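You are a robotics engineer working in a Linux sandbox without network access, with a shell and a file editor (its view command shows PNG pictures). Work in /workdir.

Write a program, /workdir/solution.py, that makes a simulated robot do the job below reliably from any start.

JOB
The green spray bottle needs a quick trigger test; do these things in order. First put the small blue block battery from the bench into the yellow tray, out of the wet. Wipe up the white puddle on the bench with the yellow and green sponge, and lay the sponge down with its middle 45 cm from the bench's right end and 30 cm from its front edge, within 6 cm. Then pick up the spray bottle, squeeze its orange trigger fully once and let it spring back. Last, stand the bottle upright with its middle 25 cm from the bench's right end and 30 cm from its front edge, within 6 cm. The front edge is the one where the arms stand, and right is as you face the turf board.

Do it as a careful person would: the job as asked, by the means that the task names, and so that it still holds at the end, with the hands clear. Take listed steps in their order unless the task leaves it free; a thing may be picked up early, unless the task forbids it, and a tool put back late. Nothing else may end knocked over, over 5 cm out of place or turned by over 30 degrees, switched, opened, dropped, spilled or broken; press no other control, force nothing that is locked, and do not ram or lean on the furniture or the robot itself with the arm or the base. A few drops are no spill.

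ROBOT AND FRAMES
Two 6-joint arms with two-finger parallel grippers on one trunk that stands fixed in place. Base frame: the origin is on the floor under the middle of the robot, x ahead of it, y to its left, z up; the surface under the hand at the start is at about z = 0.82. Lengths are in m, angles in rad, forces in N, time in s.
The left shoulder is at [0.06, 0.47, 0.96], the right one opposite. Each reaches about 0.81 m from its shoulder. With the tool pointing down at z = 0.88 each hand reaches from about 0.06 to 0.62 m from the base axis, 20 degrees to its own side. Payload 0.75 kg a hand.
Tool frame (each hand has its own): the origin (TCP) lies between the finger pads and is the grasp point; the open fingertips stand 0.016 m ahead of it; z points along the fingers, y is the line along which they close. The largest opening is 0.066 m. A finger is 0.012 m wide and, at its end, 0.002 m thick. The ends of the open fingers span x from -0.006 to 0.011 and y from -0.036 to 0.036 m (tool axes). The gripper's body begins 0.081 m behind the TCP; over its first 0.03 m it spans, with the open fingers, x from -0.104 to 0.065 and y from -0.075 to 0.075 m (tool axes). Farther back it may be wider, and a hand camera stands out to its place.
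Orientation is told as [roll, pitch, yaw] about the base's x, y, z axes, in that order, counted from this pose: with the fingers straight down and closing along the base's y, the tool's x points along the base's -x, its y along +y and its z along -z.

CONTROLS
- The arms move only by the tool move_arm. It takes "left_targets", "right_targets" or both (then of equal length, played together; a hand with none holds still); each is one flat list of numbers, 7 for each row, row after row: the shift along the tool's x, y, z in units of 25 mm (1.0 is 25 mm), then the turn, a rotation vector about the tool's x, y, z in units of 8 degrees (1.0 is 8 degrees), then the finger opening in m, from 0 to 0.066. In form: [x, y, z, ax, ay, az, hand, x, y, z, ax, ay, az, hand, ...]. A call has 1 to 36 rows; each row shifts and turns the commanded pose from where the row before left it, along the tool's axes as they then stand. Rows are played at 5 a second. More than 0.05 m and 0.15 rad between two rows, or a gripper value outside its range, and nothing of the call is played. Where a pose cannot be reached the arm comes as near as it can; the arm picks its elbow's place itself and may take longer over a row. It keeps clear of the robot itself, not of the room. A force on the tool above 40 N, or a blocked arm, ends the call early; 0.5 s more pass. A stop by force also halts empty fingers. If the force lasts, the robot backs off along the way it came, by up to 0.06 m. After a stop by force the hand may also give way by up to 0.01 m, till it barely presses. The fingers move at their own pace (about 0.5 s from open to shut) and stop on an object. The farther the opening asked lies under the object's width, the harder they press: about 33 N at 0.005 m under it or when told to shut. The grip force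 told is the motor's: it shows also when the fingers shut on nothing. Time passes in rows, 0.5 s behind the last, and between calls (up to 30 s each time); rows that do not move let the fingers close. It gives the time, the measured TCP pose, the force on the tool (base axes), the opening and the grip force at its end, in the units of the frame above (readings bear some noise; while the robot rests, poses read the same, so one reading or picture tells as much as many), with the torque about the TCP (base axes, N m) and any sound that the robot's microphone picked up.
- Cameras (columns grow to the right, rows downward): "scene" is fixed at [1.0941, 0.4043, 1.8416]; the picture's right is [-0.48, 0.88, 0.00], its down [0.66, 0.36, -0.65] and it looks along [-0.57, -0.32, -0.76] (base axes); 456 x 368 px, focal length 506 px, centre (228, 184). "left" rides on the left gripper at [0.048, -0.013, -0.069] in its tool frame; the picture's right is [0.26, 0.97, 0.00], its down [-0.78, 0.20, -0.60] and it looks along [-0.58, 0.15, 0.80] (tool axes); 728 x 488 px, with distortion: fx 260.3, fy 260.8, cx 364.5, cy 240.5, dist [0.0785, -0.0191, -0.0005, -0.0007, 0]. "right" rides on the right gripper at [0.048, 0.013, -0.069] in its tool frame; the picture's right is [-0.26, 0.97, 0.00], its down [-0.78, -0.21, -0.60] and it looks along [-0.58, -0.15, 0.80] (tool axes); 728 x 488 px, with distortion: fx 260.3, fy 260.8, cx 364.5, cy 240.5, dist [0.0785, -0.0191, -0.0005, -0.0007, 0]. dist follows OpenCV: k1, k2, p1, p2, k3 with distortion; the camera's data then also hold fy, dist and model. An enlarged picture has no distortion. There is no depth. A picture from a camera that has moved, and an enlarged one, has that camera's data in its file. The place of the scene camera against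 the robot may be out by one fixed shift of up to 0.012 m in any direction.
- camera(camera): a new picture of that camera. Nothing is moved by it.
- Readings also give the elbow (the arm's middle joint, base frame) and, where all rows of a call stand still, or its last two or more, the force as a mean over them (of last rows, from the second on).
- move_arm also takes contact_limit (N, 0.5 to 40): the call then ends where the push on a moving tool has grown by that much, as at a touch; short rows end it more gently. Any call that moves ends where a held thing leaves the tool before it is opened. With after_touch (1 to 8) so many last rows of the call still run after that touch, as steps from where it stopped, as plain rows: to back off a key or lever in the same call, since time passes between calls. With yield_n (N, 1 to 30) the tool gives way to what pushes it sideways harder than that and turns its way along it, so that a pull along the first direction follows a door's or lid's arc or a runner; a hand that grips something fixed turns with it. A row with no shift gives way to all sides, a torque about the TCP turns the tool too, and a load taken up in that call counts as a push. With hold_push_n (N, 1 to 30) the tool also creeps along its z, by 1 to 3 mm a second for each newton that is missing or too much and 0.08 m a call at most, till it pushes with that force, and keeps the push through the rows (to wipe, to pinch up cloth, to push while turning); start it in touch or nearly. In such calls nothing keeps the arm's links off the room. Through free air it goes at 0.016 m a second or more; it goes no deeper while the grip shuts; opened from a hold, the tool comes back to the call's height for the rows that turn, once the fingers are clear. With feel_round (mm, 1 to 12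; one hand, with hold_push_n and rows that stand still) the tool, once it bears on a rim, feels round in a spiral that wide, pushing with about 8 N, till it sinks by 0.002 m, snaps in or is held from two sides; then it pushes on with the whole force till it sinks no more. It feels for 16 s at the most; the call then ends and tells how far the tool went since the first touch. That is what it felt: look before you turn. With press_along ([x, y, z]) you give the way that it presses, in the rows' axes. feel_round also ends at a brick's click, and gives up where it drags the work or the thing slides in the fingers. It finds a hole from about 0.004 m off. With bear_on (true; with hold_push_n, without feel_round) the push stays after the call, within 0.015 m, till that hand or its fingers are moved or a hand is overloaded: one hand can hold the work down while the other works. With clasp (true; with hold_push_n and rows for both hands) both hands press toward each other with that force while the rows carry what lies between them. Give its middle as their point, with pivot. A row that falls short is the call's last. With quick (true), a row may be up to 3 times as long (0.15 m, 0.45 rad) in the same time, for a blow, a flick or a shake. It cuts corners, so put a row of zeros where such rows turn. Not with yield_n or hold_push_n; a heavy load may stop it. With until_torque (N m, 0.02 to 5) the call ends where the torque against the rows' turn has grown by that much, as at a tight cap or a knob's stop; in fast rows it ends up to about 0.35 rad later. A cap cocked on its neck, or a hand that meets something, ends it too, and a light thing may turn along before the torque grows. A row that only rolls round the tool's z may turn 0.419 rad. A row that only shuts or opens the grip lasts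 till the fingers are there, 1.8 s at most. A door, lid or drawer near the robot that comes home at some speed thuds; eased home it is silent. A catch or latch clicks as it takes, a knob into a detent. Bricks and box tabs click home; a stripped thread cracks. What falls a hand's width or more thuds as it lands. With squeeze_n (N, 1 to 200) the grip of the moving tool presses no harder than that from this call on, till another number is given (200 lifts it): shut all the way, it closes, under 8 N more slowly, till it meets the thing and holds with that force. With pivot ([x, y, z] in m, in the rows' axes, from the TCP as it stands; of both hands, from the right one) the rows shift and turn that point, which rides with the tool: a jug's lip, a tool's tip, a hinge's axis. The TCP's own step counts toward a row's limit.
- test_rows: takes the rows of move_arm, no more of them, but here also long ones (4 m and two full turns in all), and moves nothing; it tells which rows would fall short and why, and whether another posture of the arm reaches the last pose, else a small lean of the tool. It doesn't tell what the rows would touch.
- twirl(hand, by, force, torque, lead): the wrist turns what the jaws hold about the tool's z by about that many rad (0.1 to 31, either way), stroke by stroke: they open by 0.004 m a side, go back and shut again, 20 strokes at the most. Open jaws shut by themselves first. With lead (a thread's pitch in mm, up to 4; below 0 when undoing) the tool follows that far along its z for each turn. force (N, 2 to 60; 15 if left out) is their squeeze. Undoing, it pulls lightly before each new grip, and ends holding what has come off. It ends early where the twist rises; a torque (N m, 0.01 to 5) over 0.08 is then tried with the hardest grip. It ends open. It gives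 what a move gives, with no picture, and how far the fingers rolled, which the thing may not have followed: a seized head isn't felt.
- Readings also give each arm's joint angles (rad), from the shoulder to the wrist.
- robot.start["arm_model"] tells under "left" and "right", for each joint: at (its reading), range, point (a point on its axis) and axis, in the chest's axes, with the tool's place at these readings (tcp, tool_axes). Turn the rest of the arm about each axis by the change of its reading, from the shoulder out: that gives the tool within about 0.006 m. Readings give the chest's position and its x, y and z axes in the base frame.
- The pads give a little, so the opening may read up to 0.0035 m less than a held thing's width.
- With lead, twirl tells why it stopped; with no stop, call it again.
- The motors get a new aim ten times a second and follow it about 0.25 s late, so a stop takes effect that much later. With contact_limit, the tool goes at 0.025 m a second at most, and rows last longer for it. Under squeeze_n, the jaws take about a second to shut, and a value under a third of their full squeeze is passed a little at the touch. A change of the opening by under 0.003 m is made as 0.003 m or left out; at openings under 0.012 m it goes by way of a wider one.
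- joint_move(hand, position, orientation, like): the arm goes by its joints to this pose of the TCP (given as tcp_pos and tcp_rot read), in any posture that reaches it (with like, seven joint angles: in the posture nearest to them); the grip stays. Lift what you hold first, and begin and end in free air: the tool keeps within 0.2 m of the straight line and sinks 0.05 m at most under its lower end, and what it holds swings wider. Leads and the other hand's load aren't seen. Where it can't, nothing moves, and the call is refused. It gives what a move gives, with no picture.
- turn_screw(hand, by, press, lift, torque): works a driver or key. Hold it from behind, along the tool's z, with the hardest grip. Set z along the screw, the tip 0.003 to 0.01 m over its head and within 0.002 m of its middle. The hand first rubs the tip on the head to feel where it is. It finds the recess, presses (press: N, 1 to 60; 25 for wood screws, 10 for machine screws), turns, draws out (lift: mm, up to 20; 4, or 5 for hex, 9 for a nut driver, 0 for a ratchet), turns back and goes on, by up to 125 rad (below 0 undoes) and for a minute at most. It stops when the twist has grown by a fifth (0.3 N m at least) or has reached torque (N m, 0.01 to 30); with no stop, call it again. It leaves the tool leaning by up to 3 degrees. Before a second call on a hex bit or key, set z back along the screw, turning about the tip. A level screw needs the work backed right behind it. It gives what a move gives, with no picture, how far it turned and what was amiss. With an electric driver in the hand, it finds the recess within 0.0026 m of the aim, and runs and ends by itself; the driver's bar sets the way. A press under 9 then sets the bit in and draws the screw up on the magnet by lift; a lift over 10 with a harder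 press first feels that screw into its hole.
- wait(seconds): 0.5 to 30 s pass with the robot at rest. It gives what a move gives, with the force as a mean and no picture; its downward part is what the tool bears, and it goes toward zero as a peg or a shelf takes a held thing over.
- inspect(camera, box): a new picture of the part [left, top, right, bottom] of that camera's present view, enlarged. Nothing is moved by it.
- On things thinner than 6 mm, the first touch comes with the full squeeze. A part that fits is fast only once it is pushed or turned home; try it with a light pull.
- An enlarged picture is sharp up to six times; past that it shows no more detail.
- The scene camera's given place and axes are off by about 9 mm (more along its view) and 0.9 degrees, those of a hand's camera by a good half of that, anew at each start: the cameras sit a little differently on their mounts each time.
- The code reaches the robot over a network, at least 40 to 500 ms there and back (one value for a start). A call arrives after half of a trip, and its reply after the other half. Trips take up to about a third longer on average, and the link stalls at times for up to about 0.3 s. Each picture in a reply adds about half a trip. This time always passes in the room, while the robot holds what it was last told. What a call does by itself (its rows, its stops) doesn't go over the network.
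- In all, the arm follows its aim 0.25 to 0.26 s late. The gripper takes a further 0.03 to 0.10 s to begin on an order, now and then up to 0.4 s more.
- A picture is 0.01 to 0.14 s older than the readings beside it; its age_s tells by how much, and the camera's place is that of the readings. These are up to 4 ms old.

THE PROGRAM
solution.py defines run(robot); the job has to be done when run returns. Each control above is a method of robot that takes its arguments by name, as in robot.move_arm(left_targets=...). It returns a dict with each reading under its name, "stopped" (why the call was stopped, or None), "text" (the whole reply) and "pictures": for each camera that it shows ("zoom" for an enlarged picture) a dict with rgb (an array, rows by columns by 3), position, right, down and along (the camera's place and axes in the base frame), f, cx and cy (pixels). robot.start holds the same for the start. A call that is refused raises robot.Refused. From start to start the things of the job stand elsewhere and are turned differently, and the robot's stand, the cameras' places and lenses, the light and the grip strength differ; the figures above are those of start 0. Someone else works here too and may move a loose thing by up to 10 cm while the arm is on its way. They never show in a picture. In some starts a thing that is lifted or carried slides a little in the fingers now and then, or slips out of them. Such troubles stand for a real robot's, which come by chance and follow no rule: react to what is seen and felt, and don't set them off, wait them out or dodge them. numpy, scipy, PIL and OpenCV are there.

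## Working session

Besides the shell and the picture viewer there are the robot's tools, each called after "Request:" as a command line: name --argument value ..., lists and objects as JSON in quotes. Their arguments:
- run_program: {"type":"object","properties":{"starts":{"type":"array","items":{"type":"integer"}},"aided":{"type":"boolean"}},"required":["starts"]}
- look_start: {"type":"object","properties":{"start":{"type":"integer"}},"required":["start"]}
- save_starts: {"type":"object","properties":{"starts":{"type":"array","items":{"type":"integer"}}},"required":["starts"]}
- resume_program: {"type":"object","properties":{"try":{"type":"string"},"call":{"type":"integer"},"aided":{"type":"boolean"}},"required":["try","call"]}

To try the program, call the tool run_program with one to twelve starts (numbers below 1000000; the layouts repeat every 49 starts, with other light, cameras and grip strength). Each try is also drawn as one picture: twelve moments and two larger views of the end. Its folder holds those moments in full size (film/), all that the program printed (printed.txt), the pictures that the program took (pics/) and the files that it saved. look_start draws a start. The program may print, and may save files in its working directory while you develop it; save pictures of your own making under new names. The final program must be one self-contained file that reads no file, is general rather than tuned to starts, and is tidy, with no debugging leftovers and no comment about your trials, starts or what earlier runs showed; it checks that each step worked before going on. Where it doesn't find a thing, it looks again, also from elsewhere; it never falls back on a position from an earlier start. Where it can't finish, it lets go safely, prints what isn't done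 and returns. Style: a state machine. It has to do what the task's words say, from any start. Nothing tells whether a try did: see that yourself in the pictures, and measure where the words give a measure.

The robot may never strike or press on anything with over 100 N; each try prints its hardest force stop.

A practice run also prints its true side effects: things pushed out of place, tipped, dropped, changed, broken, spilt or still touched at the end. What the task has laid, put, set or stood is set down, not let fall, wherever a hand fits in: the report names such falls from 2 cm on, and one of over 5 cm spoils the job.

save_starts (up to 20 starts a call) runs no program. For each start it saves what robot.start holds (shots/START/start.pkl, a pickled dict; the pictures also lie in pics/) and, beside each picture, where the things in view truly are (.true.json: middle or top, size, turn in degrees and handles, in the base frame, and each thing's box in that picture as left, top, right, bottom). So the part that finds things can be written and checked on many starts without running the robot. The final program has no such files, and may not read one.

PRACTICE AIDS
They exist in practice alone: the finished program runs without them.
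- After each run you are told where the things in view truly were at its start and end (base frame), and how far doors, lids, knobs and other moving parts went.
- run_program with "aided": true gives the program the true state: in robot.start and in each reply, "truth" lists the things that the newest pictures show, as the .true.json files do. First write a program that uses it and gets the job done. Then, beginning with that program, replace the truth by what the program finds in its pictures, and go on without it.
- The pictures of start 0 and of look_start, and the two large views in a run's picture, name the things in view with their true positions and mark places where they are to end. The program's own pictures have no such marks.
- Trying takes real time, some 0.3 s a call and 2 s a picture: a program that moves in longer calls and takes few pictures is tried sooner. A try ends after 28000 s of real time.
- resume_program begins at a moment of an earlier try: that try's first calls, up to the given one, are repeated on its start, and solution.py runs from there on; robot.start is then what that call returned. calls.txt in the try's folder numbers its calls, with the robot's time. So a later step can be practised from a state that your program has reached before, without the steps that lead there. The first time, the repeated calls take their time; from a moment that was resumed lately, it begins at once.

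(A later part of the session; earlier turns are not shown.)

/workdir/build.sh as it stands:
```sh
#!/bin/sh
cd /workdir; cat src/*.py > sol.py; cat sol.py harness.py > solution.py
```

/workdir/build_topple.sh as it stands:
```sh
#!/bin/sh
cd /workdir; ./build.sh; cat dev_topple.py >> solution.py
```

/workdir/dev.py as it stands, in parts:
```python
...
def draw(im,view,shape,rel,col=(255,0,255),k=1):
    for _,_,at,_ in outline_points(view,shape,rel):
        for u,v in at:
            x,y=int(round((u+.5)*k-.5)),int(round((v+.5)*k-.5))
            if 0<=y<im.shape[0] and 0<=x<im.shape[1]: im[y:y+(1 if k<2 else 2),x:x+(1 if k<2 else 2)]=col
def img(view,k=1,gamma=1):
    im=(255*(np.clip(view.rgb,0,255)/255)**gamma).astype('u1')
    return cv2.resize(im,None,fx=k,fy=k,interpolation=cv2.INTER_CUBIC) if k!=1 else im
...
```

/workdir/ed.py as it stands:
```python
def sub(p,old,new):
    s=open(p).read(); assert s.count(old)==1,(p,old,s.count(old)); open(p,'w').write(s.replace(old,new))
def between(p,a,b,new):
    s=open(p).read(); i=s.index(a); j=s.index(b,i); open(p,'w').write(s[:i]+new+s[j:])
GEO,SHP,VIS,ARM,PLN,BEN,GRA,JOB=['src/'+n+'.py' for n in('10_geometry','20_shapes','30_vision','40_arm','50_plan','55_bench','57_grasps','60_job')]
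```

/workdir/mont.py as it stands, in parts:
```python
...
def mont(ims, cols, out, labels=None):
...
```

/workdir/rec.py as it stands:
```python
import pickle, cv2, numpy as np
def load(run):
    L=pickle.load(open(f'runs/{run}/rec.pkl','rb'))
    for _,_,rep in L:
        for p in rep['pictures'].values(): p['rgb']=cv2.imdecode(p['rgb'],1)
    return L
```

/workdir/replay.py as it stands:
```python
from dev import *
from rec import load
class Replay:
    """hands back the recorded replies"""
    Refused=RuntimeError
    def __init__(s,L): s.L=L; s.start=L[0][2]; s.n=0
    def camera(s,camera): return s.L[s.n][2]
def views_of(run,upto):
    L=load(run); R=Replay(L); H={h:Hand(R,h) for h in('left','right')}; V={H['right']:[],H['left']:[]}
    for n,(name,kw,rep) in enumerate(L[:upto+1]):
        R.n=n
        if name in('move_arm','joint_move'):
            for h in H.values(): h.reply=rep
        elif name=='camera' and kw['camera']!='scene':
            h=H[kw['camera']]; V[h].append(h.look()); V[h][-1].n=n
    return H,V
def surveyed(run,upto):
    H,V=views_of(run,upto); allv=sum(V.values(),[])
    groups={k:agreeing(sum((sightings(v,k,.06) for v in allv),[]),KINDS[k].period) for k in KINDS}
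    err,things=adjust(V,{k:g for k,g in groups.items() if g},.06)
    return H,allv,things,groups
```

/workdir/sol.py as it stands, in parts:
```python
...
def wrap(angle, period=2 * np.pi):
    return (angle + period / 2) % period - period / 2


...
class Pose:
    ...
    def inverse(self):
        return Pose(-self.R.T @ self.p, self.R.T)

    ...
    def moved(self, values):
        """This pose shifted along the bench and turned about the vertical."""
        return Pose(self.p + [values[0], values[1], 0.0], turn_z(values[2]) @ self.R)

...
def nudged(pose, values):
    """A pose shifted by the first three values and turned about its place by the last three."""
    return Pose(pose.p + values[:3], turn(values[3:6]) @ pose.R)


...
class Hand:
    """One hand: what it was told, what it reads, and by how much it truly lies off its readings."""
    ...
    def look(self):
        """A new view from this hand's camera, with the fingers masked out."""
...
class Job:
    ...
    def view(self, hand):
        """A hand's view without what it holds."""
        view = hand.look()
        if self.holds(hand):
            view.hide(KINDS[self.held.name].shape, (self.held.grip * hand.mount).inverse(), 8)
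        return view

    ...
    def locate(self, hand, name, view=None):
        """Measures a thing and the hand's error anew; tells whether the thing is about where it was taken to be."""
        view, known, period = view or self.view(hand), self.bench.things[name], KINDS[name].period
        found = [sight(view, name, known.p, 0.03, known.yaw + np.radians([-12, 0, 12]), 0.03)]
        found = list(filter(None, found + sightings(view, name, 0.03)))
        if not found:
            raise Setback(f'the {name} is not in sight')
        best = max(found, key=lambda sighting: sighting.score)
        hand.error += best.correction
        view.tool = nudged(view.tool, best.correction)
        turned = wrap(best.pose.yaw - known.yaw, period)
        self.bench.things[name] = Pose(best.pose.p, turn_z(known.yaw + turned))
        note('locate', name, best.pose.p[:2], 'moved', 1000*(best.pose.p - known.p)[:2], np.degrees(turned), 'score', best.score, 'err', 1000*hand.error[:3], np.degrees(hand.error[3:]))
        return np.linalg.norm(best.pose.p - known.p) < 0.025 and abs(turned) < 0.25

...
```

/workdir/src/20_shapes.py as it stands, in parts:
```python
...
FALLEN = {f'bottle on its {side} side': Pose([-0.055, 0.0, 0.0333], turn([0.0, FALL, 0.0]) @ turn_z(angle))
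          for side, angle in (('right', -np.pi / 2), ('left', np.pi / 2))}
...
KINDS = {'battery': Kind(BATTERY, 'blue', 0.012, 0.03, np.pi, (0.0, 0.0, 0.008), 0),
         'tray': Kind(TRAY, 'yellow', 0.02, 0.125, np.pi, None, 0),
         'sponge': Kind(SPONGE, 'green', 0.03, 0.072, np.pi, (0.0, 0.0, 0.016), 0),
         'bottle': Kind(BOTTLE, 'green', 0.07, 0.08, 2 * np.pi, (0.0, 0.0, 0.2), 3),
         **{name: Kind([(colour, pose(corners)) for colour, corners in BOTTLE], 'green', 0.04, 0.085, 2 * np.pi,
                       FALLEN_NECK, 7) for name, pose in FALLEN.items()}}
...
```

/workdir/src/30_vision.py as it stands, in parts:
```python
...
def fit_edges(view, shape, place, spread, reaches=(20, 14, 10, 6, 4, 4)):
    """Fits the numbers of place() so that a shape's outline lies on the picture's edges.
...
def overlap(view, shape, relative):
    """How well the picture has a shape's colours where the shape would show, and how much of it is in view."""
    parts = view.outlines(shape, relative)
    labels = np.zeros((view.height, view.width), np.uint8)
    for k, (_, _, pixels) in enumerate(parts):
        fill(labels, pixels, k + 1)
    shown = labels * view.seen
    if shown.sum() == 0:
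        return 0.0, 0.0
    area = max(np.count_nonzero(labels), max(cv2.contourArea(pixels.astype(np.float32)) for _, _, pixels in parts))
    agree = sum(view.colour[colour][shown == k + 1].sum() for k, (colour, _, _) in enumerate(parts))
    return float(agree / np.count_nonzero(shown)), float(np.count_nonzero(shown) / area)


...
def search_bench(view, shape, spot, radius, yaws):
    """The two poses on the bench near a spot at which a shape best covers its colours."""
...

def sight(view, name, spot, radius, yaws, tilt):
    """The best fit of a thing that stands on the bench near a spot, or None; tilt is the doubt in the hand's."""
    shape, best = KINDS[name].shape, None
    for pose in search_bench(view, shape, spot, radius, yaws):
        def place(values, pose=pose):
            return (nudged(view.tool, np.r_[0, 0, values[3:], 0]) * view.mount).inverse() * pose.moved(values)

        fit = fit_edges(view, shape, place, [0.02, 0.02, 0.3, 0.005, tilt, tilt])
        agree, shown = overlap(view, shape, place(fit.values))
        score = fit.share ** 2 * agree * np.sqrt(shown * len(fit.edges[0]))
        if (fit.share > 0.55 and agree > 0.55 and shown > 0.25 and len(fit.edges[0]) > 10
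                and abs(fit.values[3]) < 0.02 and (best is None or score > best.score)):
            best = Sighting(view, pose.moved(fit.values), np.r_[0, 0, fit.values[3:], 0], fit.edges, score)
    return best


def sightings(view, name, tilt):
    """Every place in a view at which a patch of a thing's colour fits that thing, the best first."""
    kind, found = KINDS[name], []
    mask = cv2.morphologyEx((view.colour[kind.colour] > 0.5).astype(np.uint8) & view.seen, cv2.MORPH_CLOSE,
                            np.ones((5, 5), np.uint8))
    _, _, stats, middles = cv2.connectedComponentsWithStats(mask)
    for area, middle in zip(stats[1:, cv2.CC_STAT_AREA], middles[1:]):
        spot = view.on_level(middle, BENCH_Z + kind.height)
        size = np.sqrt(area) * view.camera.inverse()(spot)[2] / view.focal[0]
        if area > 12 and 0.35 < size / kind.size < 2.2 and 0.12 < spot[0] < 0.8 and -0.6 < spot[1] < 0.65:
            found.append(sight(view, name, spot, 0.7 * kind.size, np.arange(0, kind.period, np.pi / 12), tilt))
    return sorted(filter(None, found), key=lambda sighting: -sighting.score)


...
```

```bash
cd /workdir; for s in 2 5 6 8 11; do echo "=== $s"; grep "^survey" runs/028_start$s/log.txt | head -3 | sed 's/.*} //' | cut -c1-50 | tr '\n' '|'; echo; sed -n '/TOPPLE/,$p' runs/028_start$s/log.txt | grep -B1 -E "^(neck|locate|in hand|SETBACK)" | grep -v "^--" | grep -v " r [0-9]" | cut -c1-130 | head -18; done
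```

```text
=== 2
[13.9, 25.1, 26.0, 2.5, 1.2, 1.1] 0.242 -0.398 Fal|[13.9, 25.1, 26.0, 2.5, 1.2, 1.1] 0.242 -0.398 Fal|[28.9, 49.8, 54.3, 13.7, 2.0, 2.0] 0.242 -0.398 (7|
survey {'tray': [0.563, 0.318, 102.036], 'sponge': [0.401, 0.2, -11.477], 'bottle on its right side': [0.343, -0.129, 174.003]} [4
neck plan right plan_raising 20.4 az180 ln10
  #74 camera {'camera': 'right'}
locate bottle on its right side [ 0.334 -0.12 ] moved [-9.3  9.5] 0.735 score 9.5 err [-1.4 -1.2  1.9] [0.3 4.8 1.7]
  #76 camera {'camera': 'right'}
locate bottle on its right side [ 0.335 -0.119] moved [1.6 0.7] 0.544 score 7.8 err [-1.4 -1.2  1.6] [0.5 4.1 1.7]
  #80 camera {'camera': 'right'}
in hand bottle on its right side 0.611 [-0.776  0.221 -0.08 ] [ 0.2 -3.4 -0. ]
  #82 camera {'camera': 'right'}
in hand bottle on its right side 0.667 [-0.369 -0.286 -0.114] [ 2.3 -3.9 -1. ]
  #84 camera {'camera': 'right'}
in hand bottle on its right side 0.592 [-0.122 -0.251  0.479] [ 1.7 -4.5 -1.1]
  #86 camera {'camera': 'right'}
in hand bottle on its right side 0.631 [ 0.096 -0.224  0.579] [ 1.8 -4.7 -1. ]
  #88 camera {'camera': 'right'}
in hand bottle on its right side 0.576 [ 0.242 -0.047  0.053] [ 1.8 -3.6 -0.4]
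  #90 camera {'camera': 'right'}
in hand bottle on its right side 0.492 [ 0.9  0.  -2. ] [-2.1 -2.1 -0.1]
=== 5
[19.0, 24.8, 14.7, 20.1, 0.0, 0.0] 0.19 -0.402 (72|[28.4, 17.7, 0.0, 11.0, 3.6] 0.19 -0.402 (725, [0.|[25.3, 9.8, 0.0, 12.0, 3.4] 0.19 -0.402 (725, [0.3|
survey {'tray': [0.519, 0.26, 57.679], 'sponge': [0.326, 0.196, 58.245], 'bottle on its right side': [0.302, -0.278, -123.343]} [2
neck plan right plan_raising 27.4 az180 ln10
  #48 camera {'camera': 'right'}
locate bottle on its right side [ 0.31 -0.27] moved [8.3 7.5] -2.2 score 13.3 err [-0.1  0.3 -7. ] [-0.5 -4.7  1.6]
  #50 camera {'camera': 'right'}
SETBACK pick_fallen the bottle on its right side is not in sight
survey {'tray': [0.518, 0.262, 57.537], 'sponge': [0.325, 0.199, 58.476], 'bottle on its right side': [0.307, -0.271, -123.156]} [
neck plan right plan_raising 33.4 az180 ln30
  #67 camera {'camera': 'right'}
locate bottle on its right side [ 0.315 -0.273] moved [ 7.7 -2. ] -1.3 score 12.8 err [ -0.4  -0.7 -11.8] [-1.3 -5.2  2. ]
  #69 camera {'camera': 'right'}
SETBACK pick_fallen the bottle on its right side is not in sight
survey {'tray': [0.519, 0.261, 58.069], 'sponge': [0.327, 0.197, 59.102], 'bottle on its right side': [0.311, -0.272, -123.043]} [
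neck plan right plan_raising 39.9 az180 ln10
  #86 camera {'camera': 'right'}
locate bottle on its right side [ 0.304 -0.274] moved [-7.3 -1.4] -2.0 score 8.5 err [-1.1 -0.8 -1.9] [-1.  -5.   1.9]
  #88 camera {'camera': 'right'}
locate bottle on its right side [ 0.301 -0.279] moved [-3. -5.] -0.702 score 6.6 err [-1.1 -0.8 -3.1] [ 0.1 -5.7  1.9]
=== 6
[15.8, 21.2, 18.1, 27.7, 0.0, 0.0] 0.238 -0.402 (7|[24.2, 18.7, 0.0, 29.1, 9.0] 0.238 -0.402 (713, [0|[24.7, 15.9, 0.0, 29.8, 5.4] 0.238 -0.402 (713, [0|
survey {'tray': [0.581, 0.309, 27.901], 'sponge': [0.364, 0.224, 22.536], 'bottle on its right side': [0.527, -0.225, 0.903]} [24.
neck plan right plan_aside 35.2 az-0 ln30
  #49 camera {'camera': 'right'}
SETBACK pick_fallen the bottle on its right side is not in sight
survey {'tray': [0.581, 0.309, 28.088], 'sponge': [0.363, 0.223, 22.391], 'bottle on its right side': [0.528, -0.226, 0.955]} [24.
neck plan right plan_aside 54.2 az-0 ln41
  #66 camera {'camera': 'right'}
SETBACK pick_fallen the bottle on its right side is not in sight
survey {'tray': [0.58, 0.31, 28.143], 'sponge': [0.363, 0.224, 22.535], 'bottle on its right side': [0.529, -0.225, 1.036]} [24.3,
neck plan right plan_aside 55.2 az-0 ln30
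  #83 camera {'camera': 'right'}
SETBACK pick_fallen the bottle on its right side is not in sight
survey {'tray': [0.581, 0.31, 28.079], 'sponge': [0.363, 0.224, 22.665], 'bottle on its right side': [0.528, -0.226, 1.059]} [24.5
neck plan right plan_aside 56.6 az-0 ln41
  #100 camera {'camera': 'right'}
SETBACK pick_fallen the bottle on its right side is not in sight
survey {'tray': [0.58, 0.31, 28.266], 'sponge': [0.363, 0.223, 22.681], 'bottle on its right side': [0.53, -0.225, 1.192]} [24.3, 
neck plan right plan_aside 75.2 az-0 ln30
=== 8
[16.3, 26.7, 24.9, 4.9, 1.2, 1.2] 0.194 -0.406 (73|[21.2, 24.0, 0.0, 13.4, 33.7] 0.194 -0.406 (737, [|[20.8, 20.3, 0.0, 14.3, 33.2] 0.194 -0.406 (737, [|
survey {'tray': [0.435, 0.316, 5.554], 'sponge': [0.339, 0.112, 100.474], 'bottle on its left side': [0.403, -0.035, 7.707]} [21.2
neck plan right plan_aside 16.3 az-0 ln30
  #47 camera {'camera': 'right'}
SETBACK pick_fallen the bottle on its left side is not in sight
survey {'tray': [0.435, 0.316, 5.325], 'sponge': [0.339, 0.112, 100.175], 'bottle on its left side': [0.403, -0.035, 7.569]} [20.8
neck plan right plan_aside 35.4 az-0 ln30
  #64 camera {'camera': 'right'}
SETBACK pick_fallen the bottle on its left side is not in sight
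survey {'tray': [0.436, 0.315, 5.217], 'sponge': [0.339, 0.112, 100.014], 'bottle on its left side': [0.403, -0.036, 7.344]} [21.2
neck plan right plan_aside 35.8 az-0 ln22
  #81 camera {'camera': 'right'}
SETBACK pick_fallen the bottle on its left side is not in sight
survey {'tray': [0.437, 0.315, 5.139], 'sponge': [0.339, 0.112, 99.955], 'bottle on its left side': [0.403, -0.036, 7.264]} [20.9,
neck plan right plan_aside 48.9 az-0 ln41
  #98 camera {'camera': 'right'}
SETBACK pick_fallen the bottle on its left side is not in sight
survey {'tray': [0.437, 0.315, 5.13], 'sponge': [0.339, 0.112, 99.841], 'bottle on its left side': [0.403, -0.036, 7.307]} [21.2, 
neck plan right plan_aside 54.0 az-0 ln41
=== 11
[13.8, 15.0, 12.9, 8.2, 0.0, 0.0] 0.242 -0.394 (69|[18.8, 19.5, 0.0, 7.4, 11.8] 0.242 -0.394 (691, [0|[19.9, 12.9, 0.0, 7.7, 11.2] 0.242 -0.394 (691, [0|
survey {'tray': [0.562, 0.285, 140.457], 'sponge': [0.29, 0.159, 143.639], 'bottle on its left side': [0.311, -0.172, 151.419]} [1
neck plan right plan_raising 36.1 az-0 ln10
  #47 camera {'camera': 'right'}
locate bottle on its left side [ 0.303 -0.183] moved [ -8.2 -11.6] -1.0 score 6.7 err [ 3.   3.6 -6.9] [-3.  -6.5 -0. ]
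  #49 camera {'camera': 'right'}
SETBACK pick_fallen the bottle on its left side is not in sight
survey {'tray': [0.56, 0.287, 141.166], 'sponge': [0.288, 0.158, 144.25], 'bottle on its left side': [0.313, -0.172, 152.404]} [19
neck plan right plan_raising 37.0 az180 ln10
  #66 camera {'camera': 'right'}
locate bottle on its left side [ 0.311 -0.183] moved [ -1.6 -10.9] -0.448 score 15.6 err [ 4.   4.5 -7.6] [-4.8 -7.5  0.9]
  #68 camera {'camera': 'right'}
SETBACK pick_fallen the bottle on its left side is not in sight
survey {'tray': [0.561, 0.29, 142.776], 'sponge': [0.291, 0.155, 145.207], 'bottle on its left side': [0.313, -0.172, 152.509]} [2
neck plan right plan_raising 41.4 az-0 ln10
  #85 camera {'camera': 'right'}
SETBACK pick_fallen the bottle on its left side is not in sight
survey {'tray': [0.559, 0.289, 141.844], 'sponge': [0.288, 0.157, 144.65], 'bottle on its left side': [0.314, -0.172, 152.605]} [2
neck plan right plan_raising 42.4 az-0 ln30
```

```bash
cd /workdir; cat > t43.py <<'EOF'
from replay import *
import sys
C=[('028_start5',48,0,.31,-.272,-124),('028_start5',50,0,.31,-.272,-124),('028_start6',49,0,.527,-.225,1),('028_start6',66,0,.527,-.225,1),('028_start8',47,1,.403,-.035,7),('028_start8',81,1,.403,-.035,7),('028_start11',49,1,.305,-.18,151),('028_start11',68,1,.305,-.18,151),('028_start11',85,1,.305,-.18,151)]
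ims=[];T=[];cache={}
for run,n,k,x,y,w in C:
    if run not in cache: cache[run]=load(run)
    L=cache[run]; R=Replay(L); h=Hand(R,'right'); name=list(FALLEN)[k]
    n0=next(n for n,(nm,kw,_) in enumerate(L) if nm=='camera' and kw['camera']=='right'); R.n=n0; h.reply=L[n0-1][2]; h.look()
    R.n=n; h.reply=L[n-1][2]; v=h.look(); shape=KINDS[name].shape; im=img(v); t=''
    for j,pose in enumerate(search_bench(v,shape,[x,y],.03,np.radians(w+np.array([-12,0,12])))):
        place=lambda values:(nudged(v.tool,np.r_[0,0,values[3:],0])*v.mount).inverse()*pose.moved(values)
        fit=fit_edges(v,shape,place,[.02,.02,.3,.005,.03,.03]); a,s=overlap(v,shape,place(fit.values))
        draw(im,v,shape,place(fit.values)); t+=f' sh{fit.share:.2f} ag{a:.2f} shown{s:.2f} dz{fit.values[3]:.3f}'
    ims.append(im); T.append(f'{run[4:]} {n}{t}')
mont([cv2.resize(i,None,fx=.7,fy=.7,interpolation=cv2.INTER_AREA) for i in ims],3,'v/z.png',T); print('\n'.join(T))
EOF
python3 t43.py
```

```text
start5 48 sh0.93 ag0.87 shown0.93 dz-0.008
start5 50 sh0.27 ag0.69 shown0.47 dz0.001
start6 49 sh0.93 ag0.93 shown0.02 dz0.002
start6 66 sh0.92 ag0.88 shown0.01 dz0.001
start8 47 sh0.93 ag0.90 shown0.04 dz-0.001
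start8 81 sh0.95 ag0.93 shown0.07 dz0.003
start11 49 sh0.17 ag0.78 shown0.03 dz0.000
start11 68 sh0.83 ag0.92 shown0.91 dz-0.006
start11 85 sh0.89 ag0.94 shown0.10 dz-0.010
```

View /workdir/v/z.png

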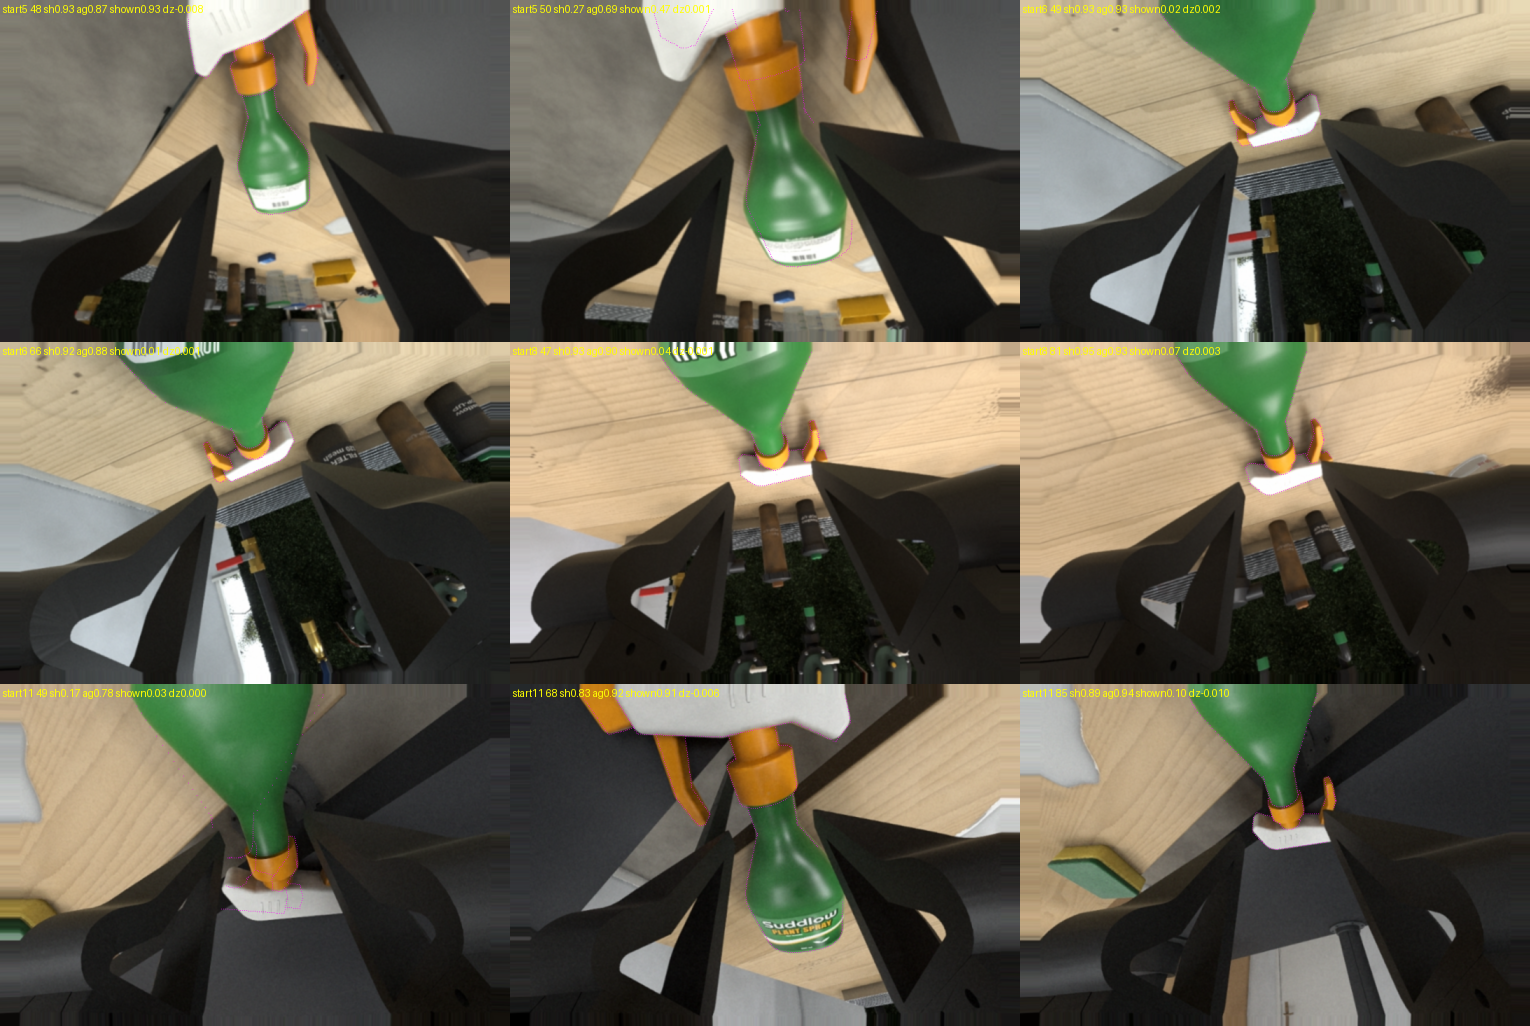

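```bash
cd /workdir; cat > e11.py <<'EOF'
from ed import *
sub(VIS, '''    """How well the picture has a shape's colours where the shape would show, and how much of it is in view."""
''', '''    """How well the picture has a shape's colours where the shape would show, and how much of it is in view.

    Of a shape that is very near, a sixth of the picture counts as all.
    """
''')
sub(VIS, """    return float(agree / np.count_nonzero(shown)), float(np.count_nonzero(shown) / area)
""", """    count = np.count_nonzero(shown)
    return float(agree / count), min(1.0, count / min(area, labels.size / 6))
""")
sub(VIS, '''def sight(view, name, spot, radius, yaws, tilt):
    """The best fit of a thing that stands on the bench near a spot, or None; tilt is the doubt in the hand's."""
    shape, best = KINDS[name].shape, None
    for pose in search_bench(view, shape, spot, radius, yaws):
''', '''def sight(view, name, guesses, tilt):
    """The best fit of a thing on the bench near one of the guesses, or None; tilt is the doubt in the hand's."""
    shape, best = KINDS[name].shape, None
    for pose in guesses:
''')
sub(VIS, """            found.append(sight(view, name, spot, 0.7 * kind.size, np.arange(0, kind.period, np.pi / 12), tilt))
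""", """            guesses = search_bench(view, kind.shape, spot, 0.7 * kind.size, np.arange(0, kind.period, np.pi / 12))
            found.append(sight(view, name, guesses, tilt))
""")
sub(JOB, """        view, known, period = view or self.view(hand), self.bench.things[name], KINDS[name].period
        found = [sight(view, name, known.p, 0.03, known.yaw + np.radians([-12, 0, 12]), 0.03)]
        found = list(filter(None, found + sightings(view, name, 0.03)))
""", """        view, known, kind = view or self.view(hand), self.bench.things[name], KINDS[name]
        guesses = [known] + search_bench(view, kind.shape, known.p, 0.03, known.yaw + np.radians([-12, 0, 12]))
        found = list(filter(None, [sight(view, name, guesses, 0.03)] + sightings(view, name, 0.03)))
""")
sub(JOB, "wrap(best.pose.yaw - known.yaw, period)", "wrap(best.pose.yaw - known.yaw, kind.period)")
EOF
python3 e11.py; ./build_topple.sh; grep -n -B12 -A6 "SETBACK raise_bottle" runs/028_start11/log.txt | cut -c1-200; grep -n -B12 -A2 "SETBACK raise_bottle" runs/028_start7/log.txt | cut -c1-160
```

```text
122-locate bottle on its left side [ 0.306 -0.186] moved [ -7.9 -13.5] -1.7 score 11.1 err [ 4.9  6.  -4.6] [-2.8 -6.3  1.1]
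123-  #103 184.6 r 9  [0.2126, -0.1415, 0.8732] F [-1.2, 1.6, 5.7] w 0.046 0.0 
124-  #104 camera {'camera': 'right'}
125-locate bottle on its left side [ 0.306 -0.18 ] moved [-0.9  5.3] -0.462 score 9.3 err [ 4.9  6.  -4.1] [-1.6 -7.4  1.1]
126-  #105 187.3 r 8  [0.2166, -0.1384, 0.8459] F [-3.6, -10.5, 2.4] w 0.046 0.0 
127-  #106 188.6 r 3  [0.2187, -0.1371, 0.8451] F [-2.7, -6.0, 3.2] w 0.046 0.1 
128-  #107 189.8 r 3  [0.218, -0.14, 0.8436] F [3.6, 10.3, 6.2] w 0.045 0.1 
129-  #108 191.3 r 3  [0.2173, -0.1411, 0.8426] F [1.7, 3.0, 3.7] w 0.027 33.1 
130-  #109 193.2 r 6  [0.2144, -0.1429, 0.8616] F [-0.3, -1.6, -16.3] w 0.027 32.9 
131-  #110 camera {'camera': 'right'}
132-in hand bottle on its left side 0.866 [-3.2  1.4 -0.6] [ 0.124  0.564 -0.166]
133-  #111 196.7 r 8  [0.2405, -0.1416, 0.896] F [-0.9, -5.3, -2.2] w 0.0 23.4 ['stopped in row 8 (right hand): the held thing left the tool; the commanded pose is now the measured one']
134:SETBACK raise_bottle the right arm stopped in row 8 (right hand): the held thing left the tool; the commanded pose is now the measured one
135-  #112 197.6 l 0 {'hand': 'left', 'position': [0.27407597014889473, 0.40514411455990723, 1.1110022442170406], 'like': [0.37, -0.606, 0.0, 1.974, 0.09380288059306625, 1.5173714868242492, 0.01541189
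136-  #113 199.3 r 3  [0.2404, -0.1414, 0.896] F [-1.1, -0.1, 1.3] w 0.066 0.2 
137-  #114 201.3 r 7  [0.2377, -0.1358, 0.9467] F [0.5, -2.3, -8.5] w 0.066 0.0 
138-  #115 205.6 r 18  [0.2651, -0.4075, 1.1169] F [0.5, 1.0, -8.1] w 0.066 0.1 
139-  #116 206.5 r 0 {'hand': 'right', 'position': [0.2651372133610146, -0.40539515717235536, 1.124128502178102], 'like': [0.213, -0.499, 0.0, 1.857, 0.07261295219432622, 1.7287119122790173, -0.050068
140-  #117 208.3 r 5  [0.242, -0.3369, 1.1011] F [-8.1, -4.9, -9.2] w 0.066 0.1 
81-  #65 camera {'camera': 'left'}
82-in hand bottle 0.417 [ 0.4 -0.4  1.7] [-0.5 -3.2  0. ]
83-  #66 104.5 l 4  [0.3947, 0.0107, 0.9754] F [6.0, -22.8, -11.3] w 0.028 32.1 
84-  #67 105.9 l 4  [0.3952, 0.0076, 0.9789] F [1.8, -5.3, -12.8] w 0.028 32.1 
85-  #68 107.3 l 4  [0.3956, 0.0076, 0.9793] F [4.6, -17.2, -10.9] w 0.028 32.2 
86-  #69 108.5 l 3  [0.3949, 0.0106, 0.9745] F [4.2, -15.7, -6.4] w 0.028 32.1 
87-  #70 109.7 l 3  [0.3968, 0.0096, 0.9729] F [-3.0, 9.2, 8.4] w 0.028 32.3 
88-  #71 111.2 l 4  [0.3986, 0.0093, 0.9728] F [-0.7, 6.5, 13.9] w 0.028 31.9 
89-  #72 112.0 l 1  [0.3987, 0.0093, 0.9728] F [0.3, 3.4, 10.5] w 0.028 31.9 
90-  #73 114.2 l 3  [0.3986, 0.0093, 0.9729] F [0.3, 1.8, -0.9] w 0.046 0.1 
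91-  #74 116.4 l 8  [0.3344, 0.0091, 0.9966] F [5.2, -17.0, -5.2] w 0.046 0.1 
92-  #75 camera {'camera': 'left'}
93:SETBACK raise_bottle the bottle is not in sight
94-  #76 119.0 l 3  [0.3344, 0.0091, 0.9968] F [-0.2, 3.1, -0.1] w 0.066 0.1 
95-  #77 121.2 l 8  [0.3044, 0.0092, 1.0371] F [1.2, 0.7, -7.8] w 0.066 0.1 
```

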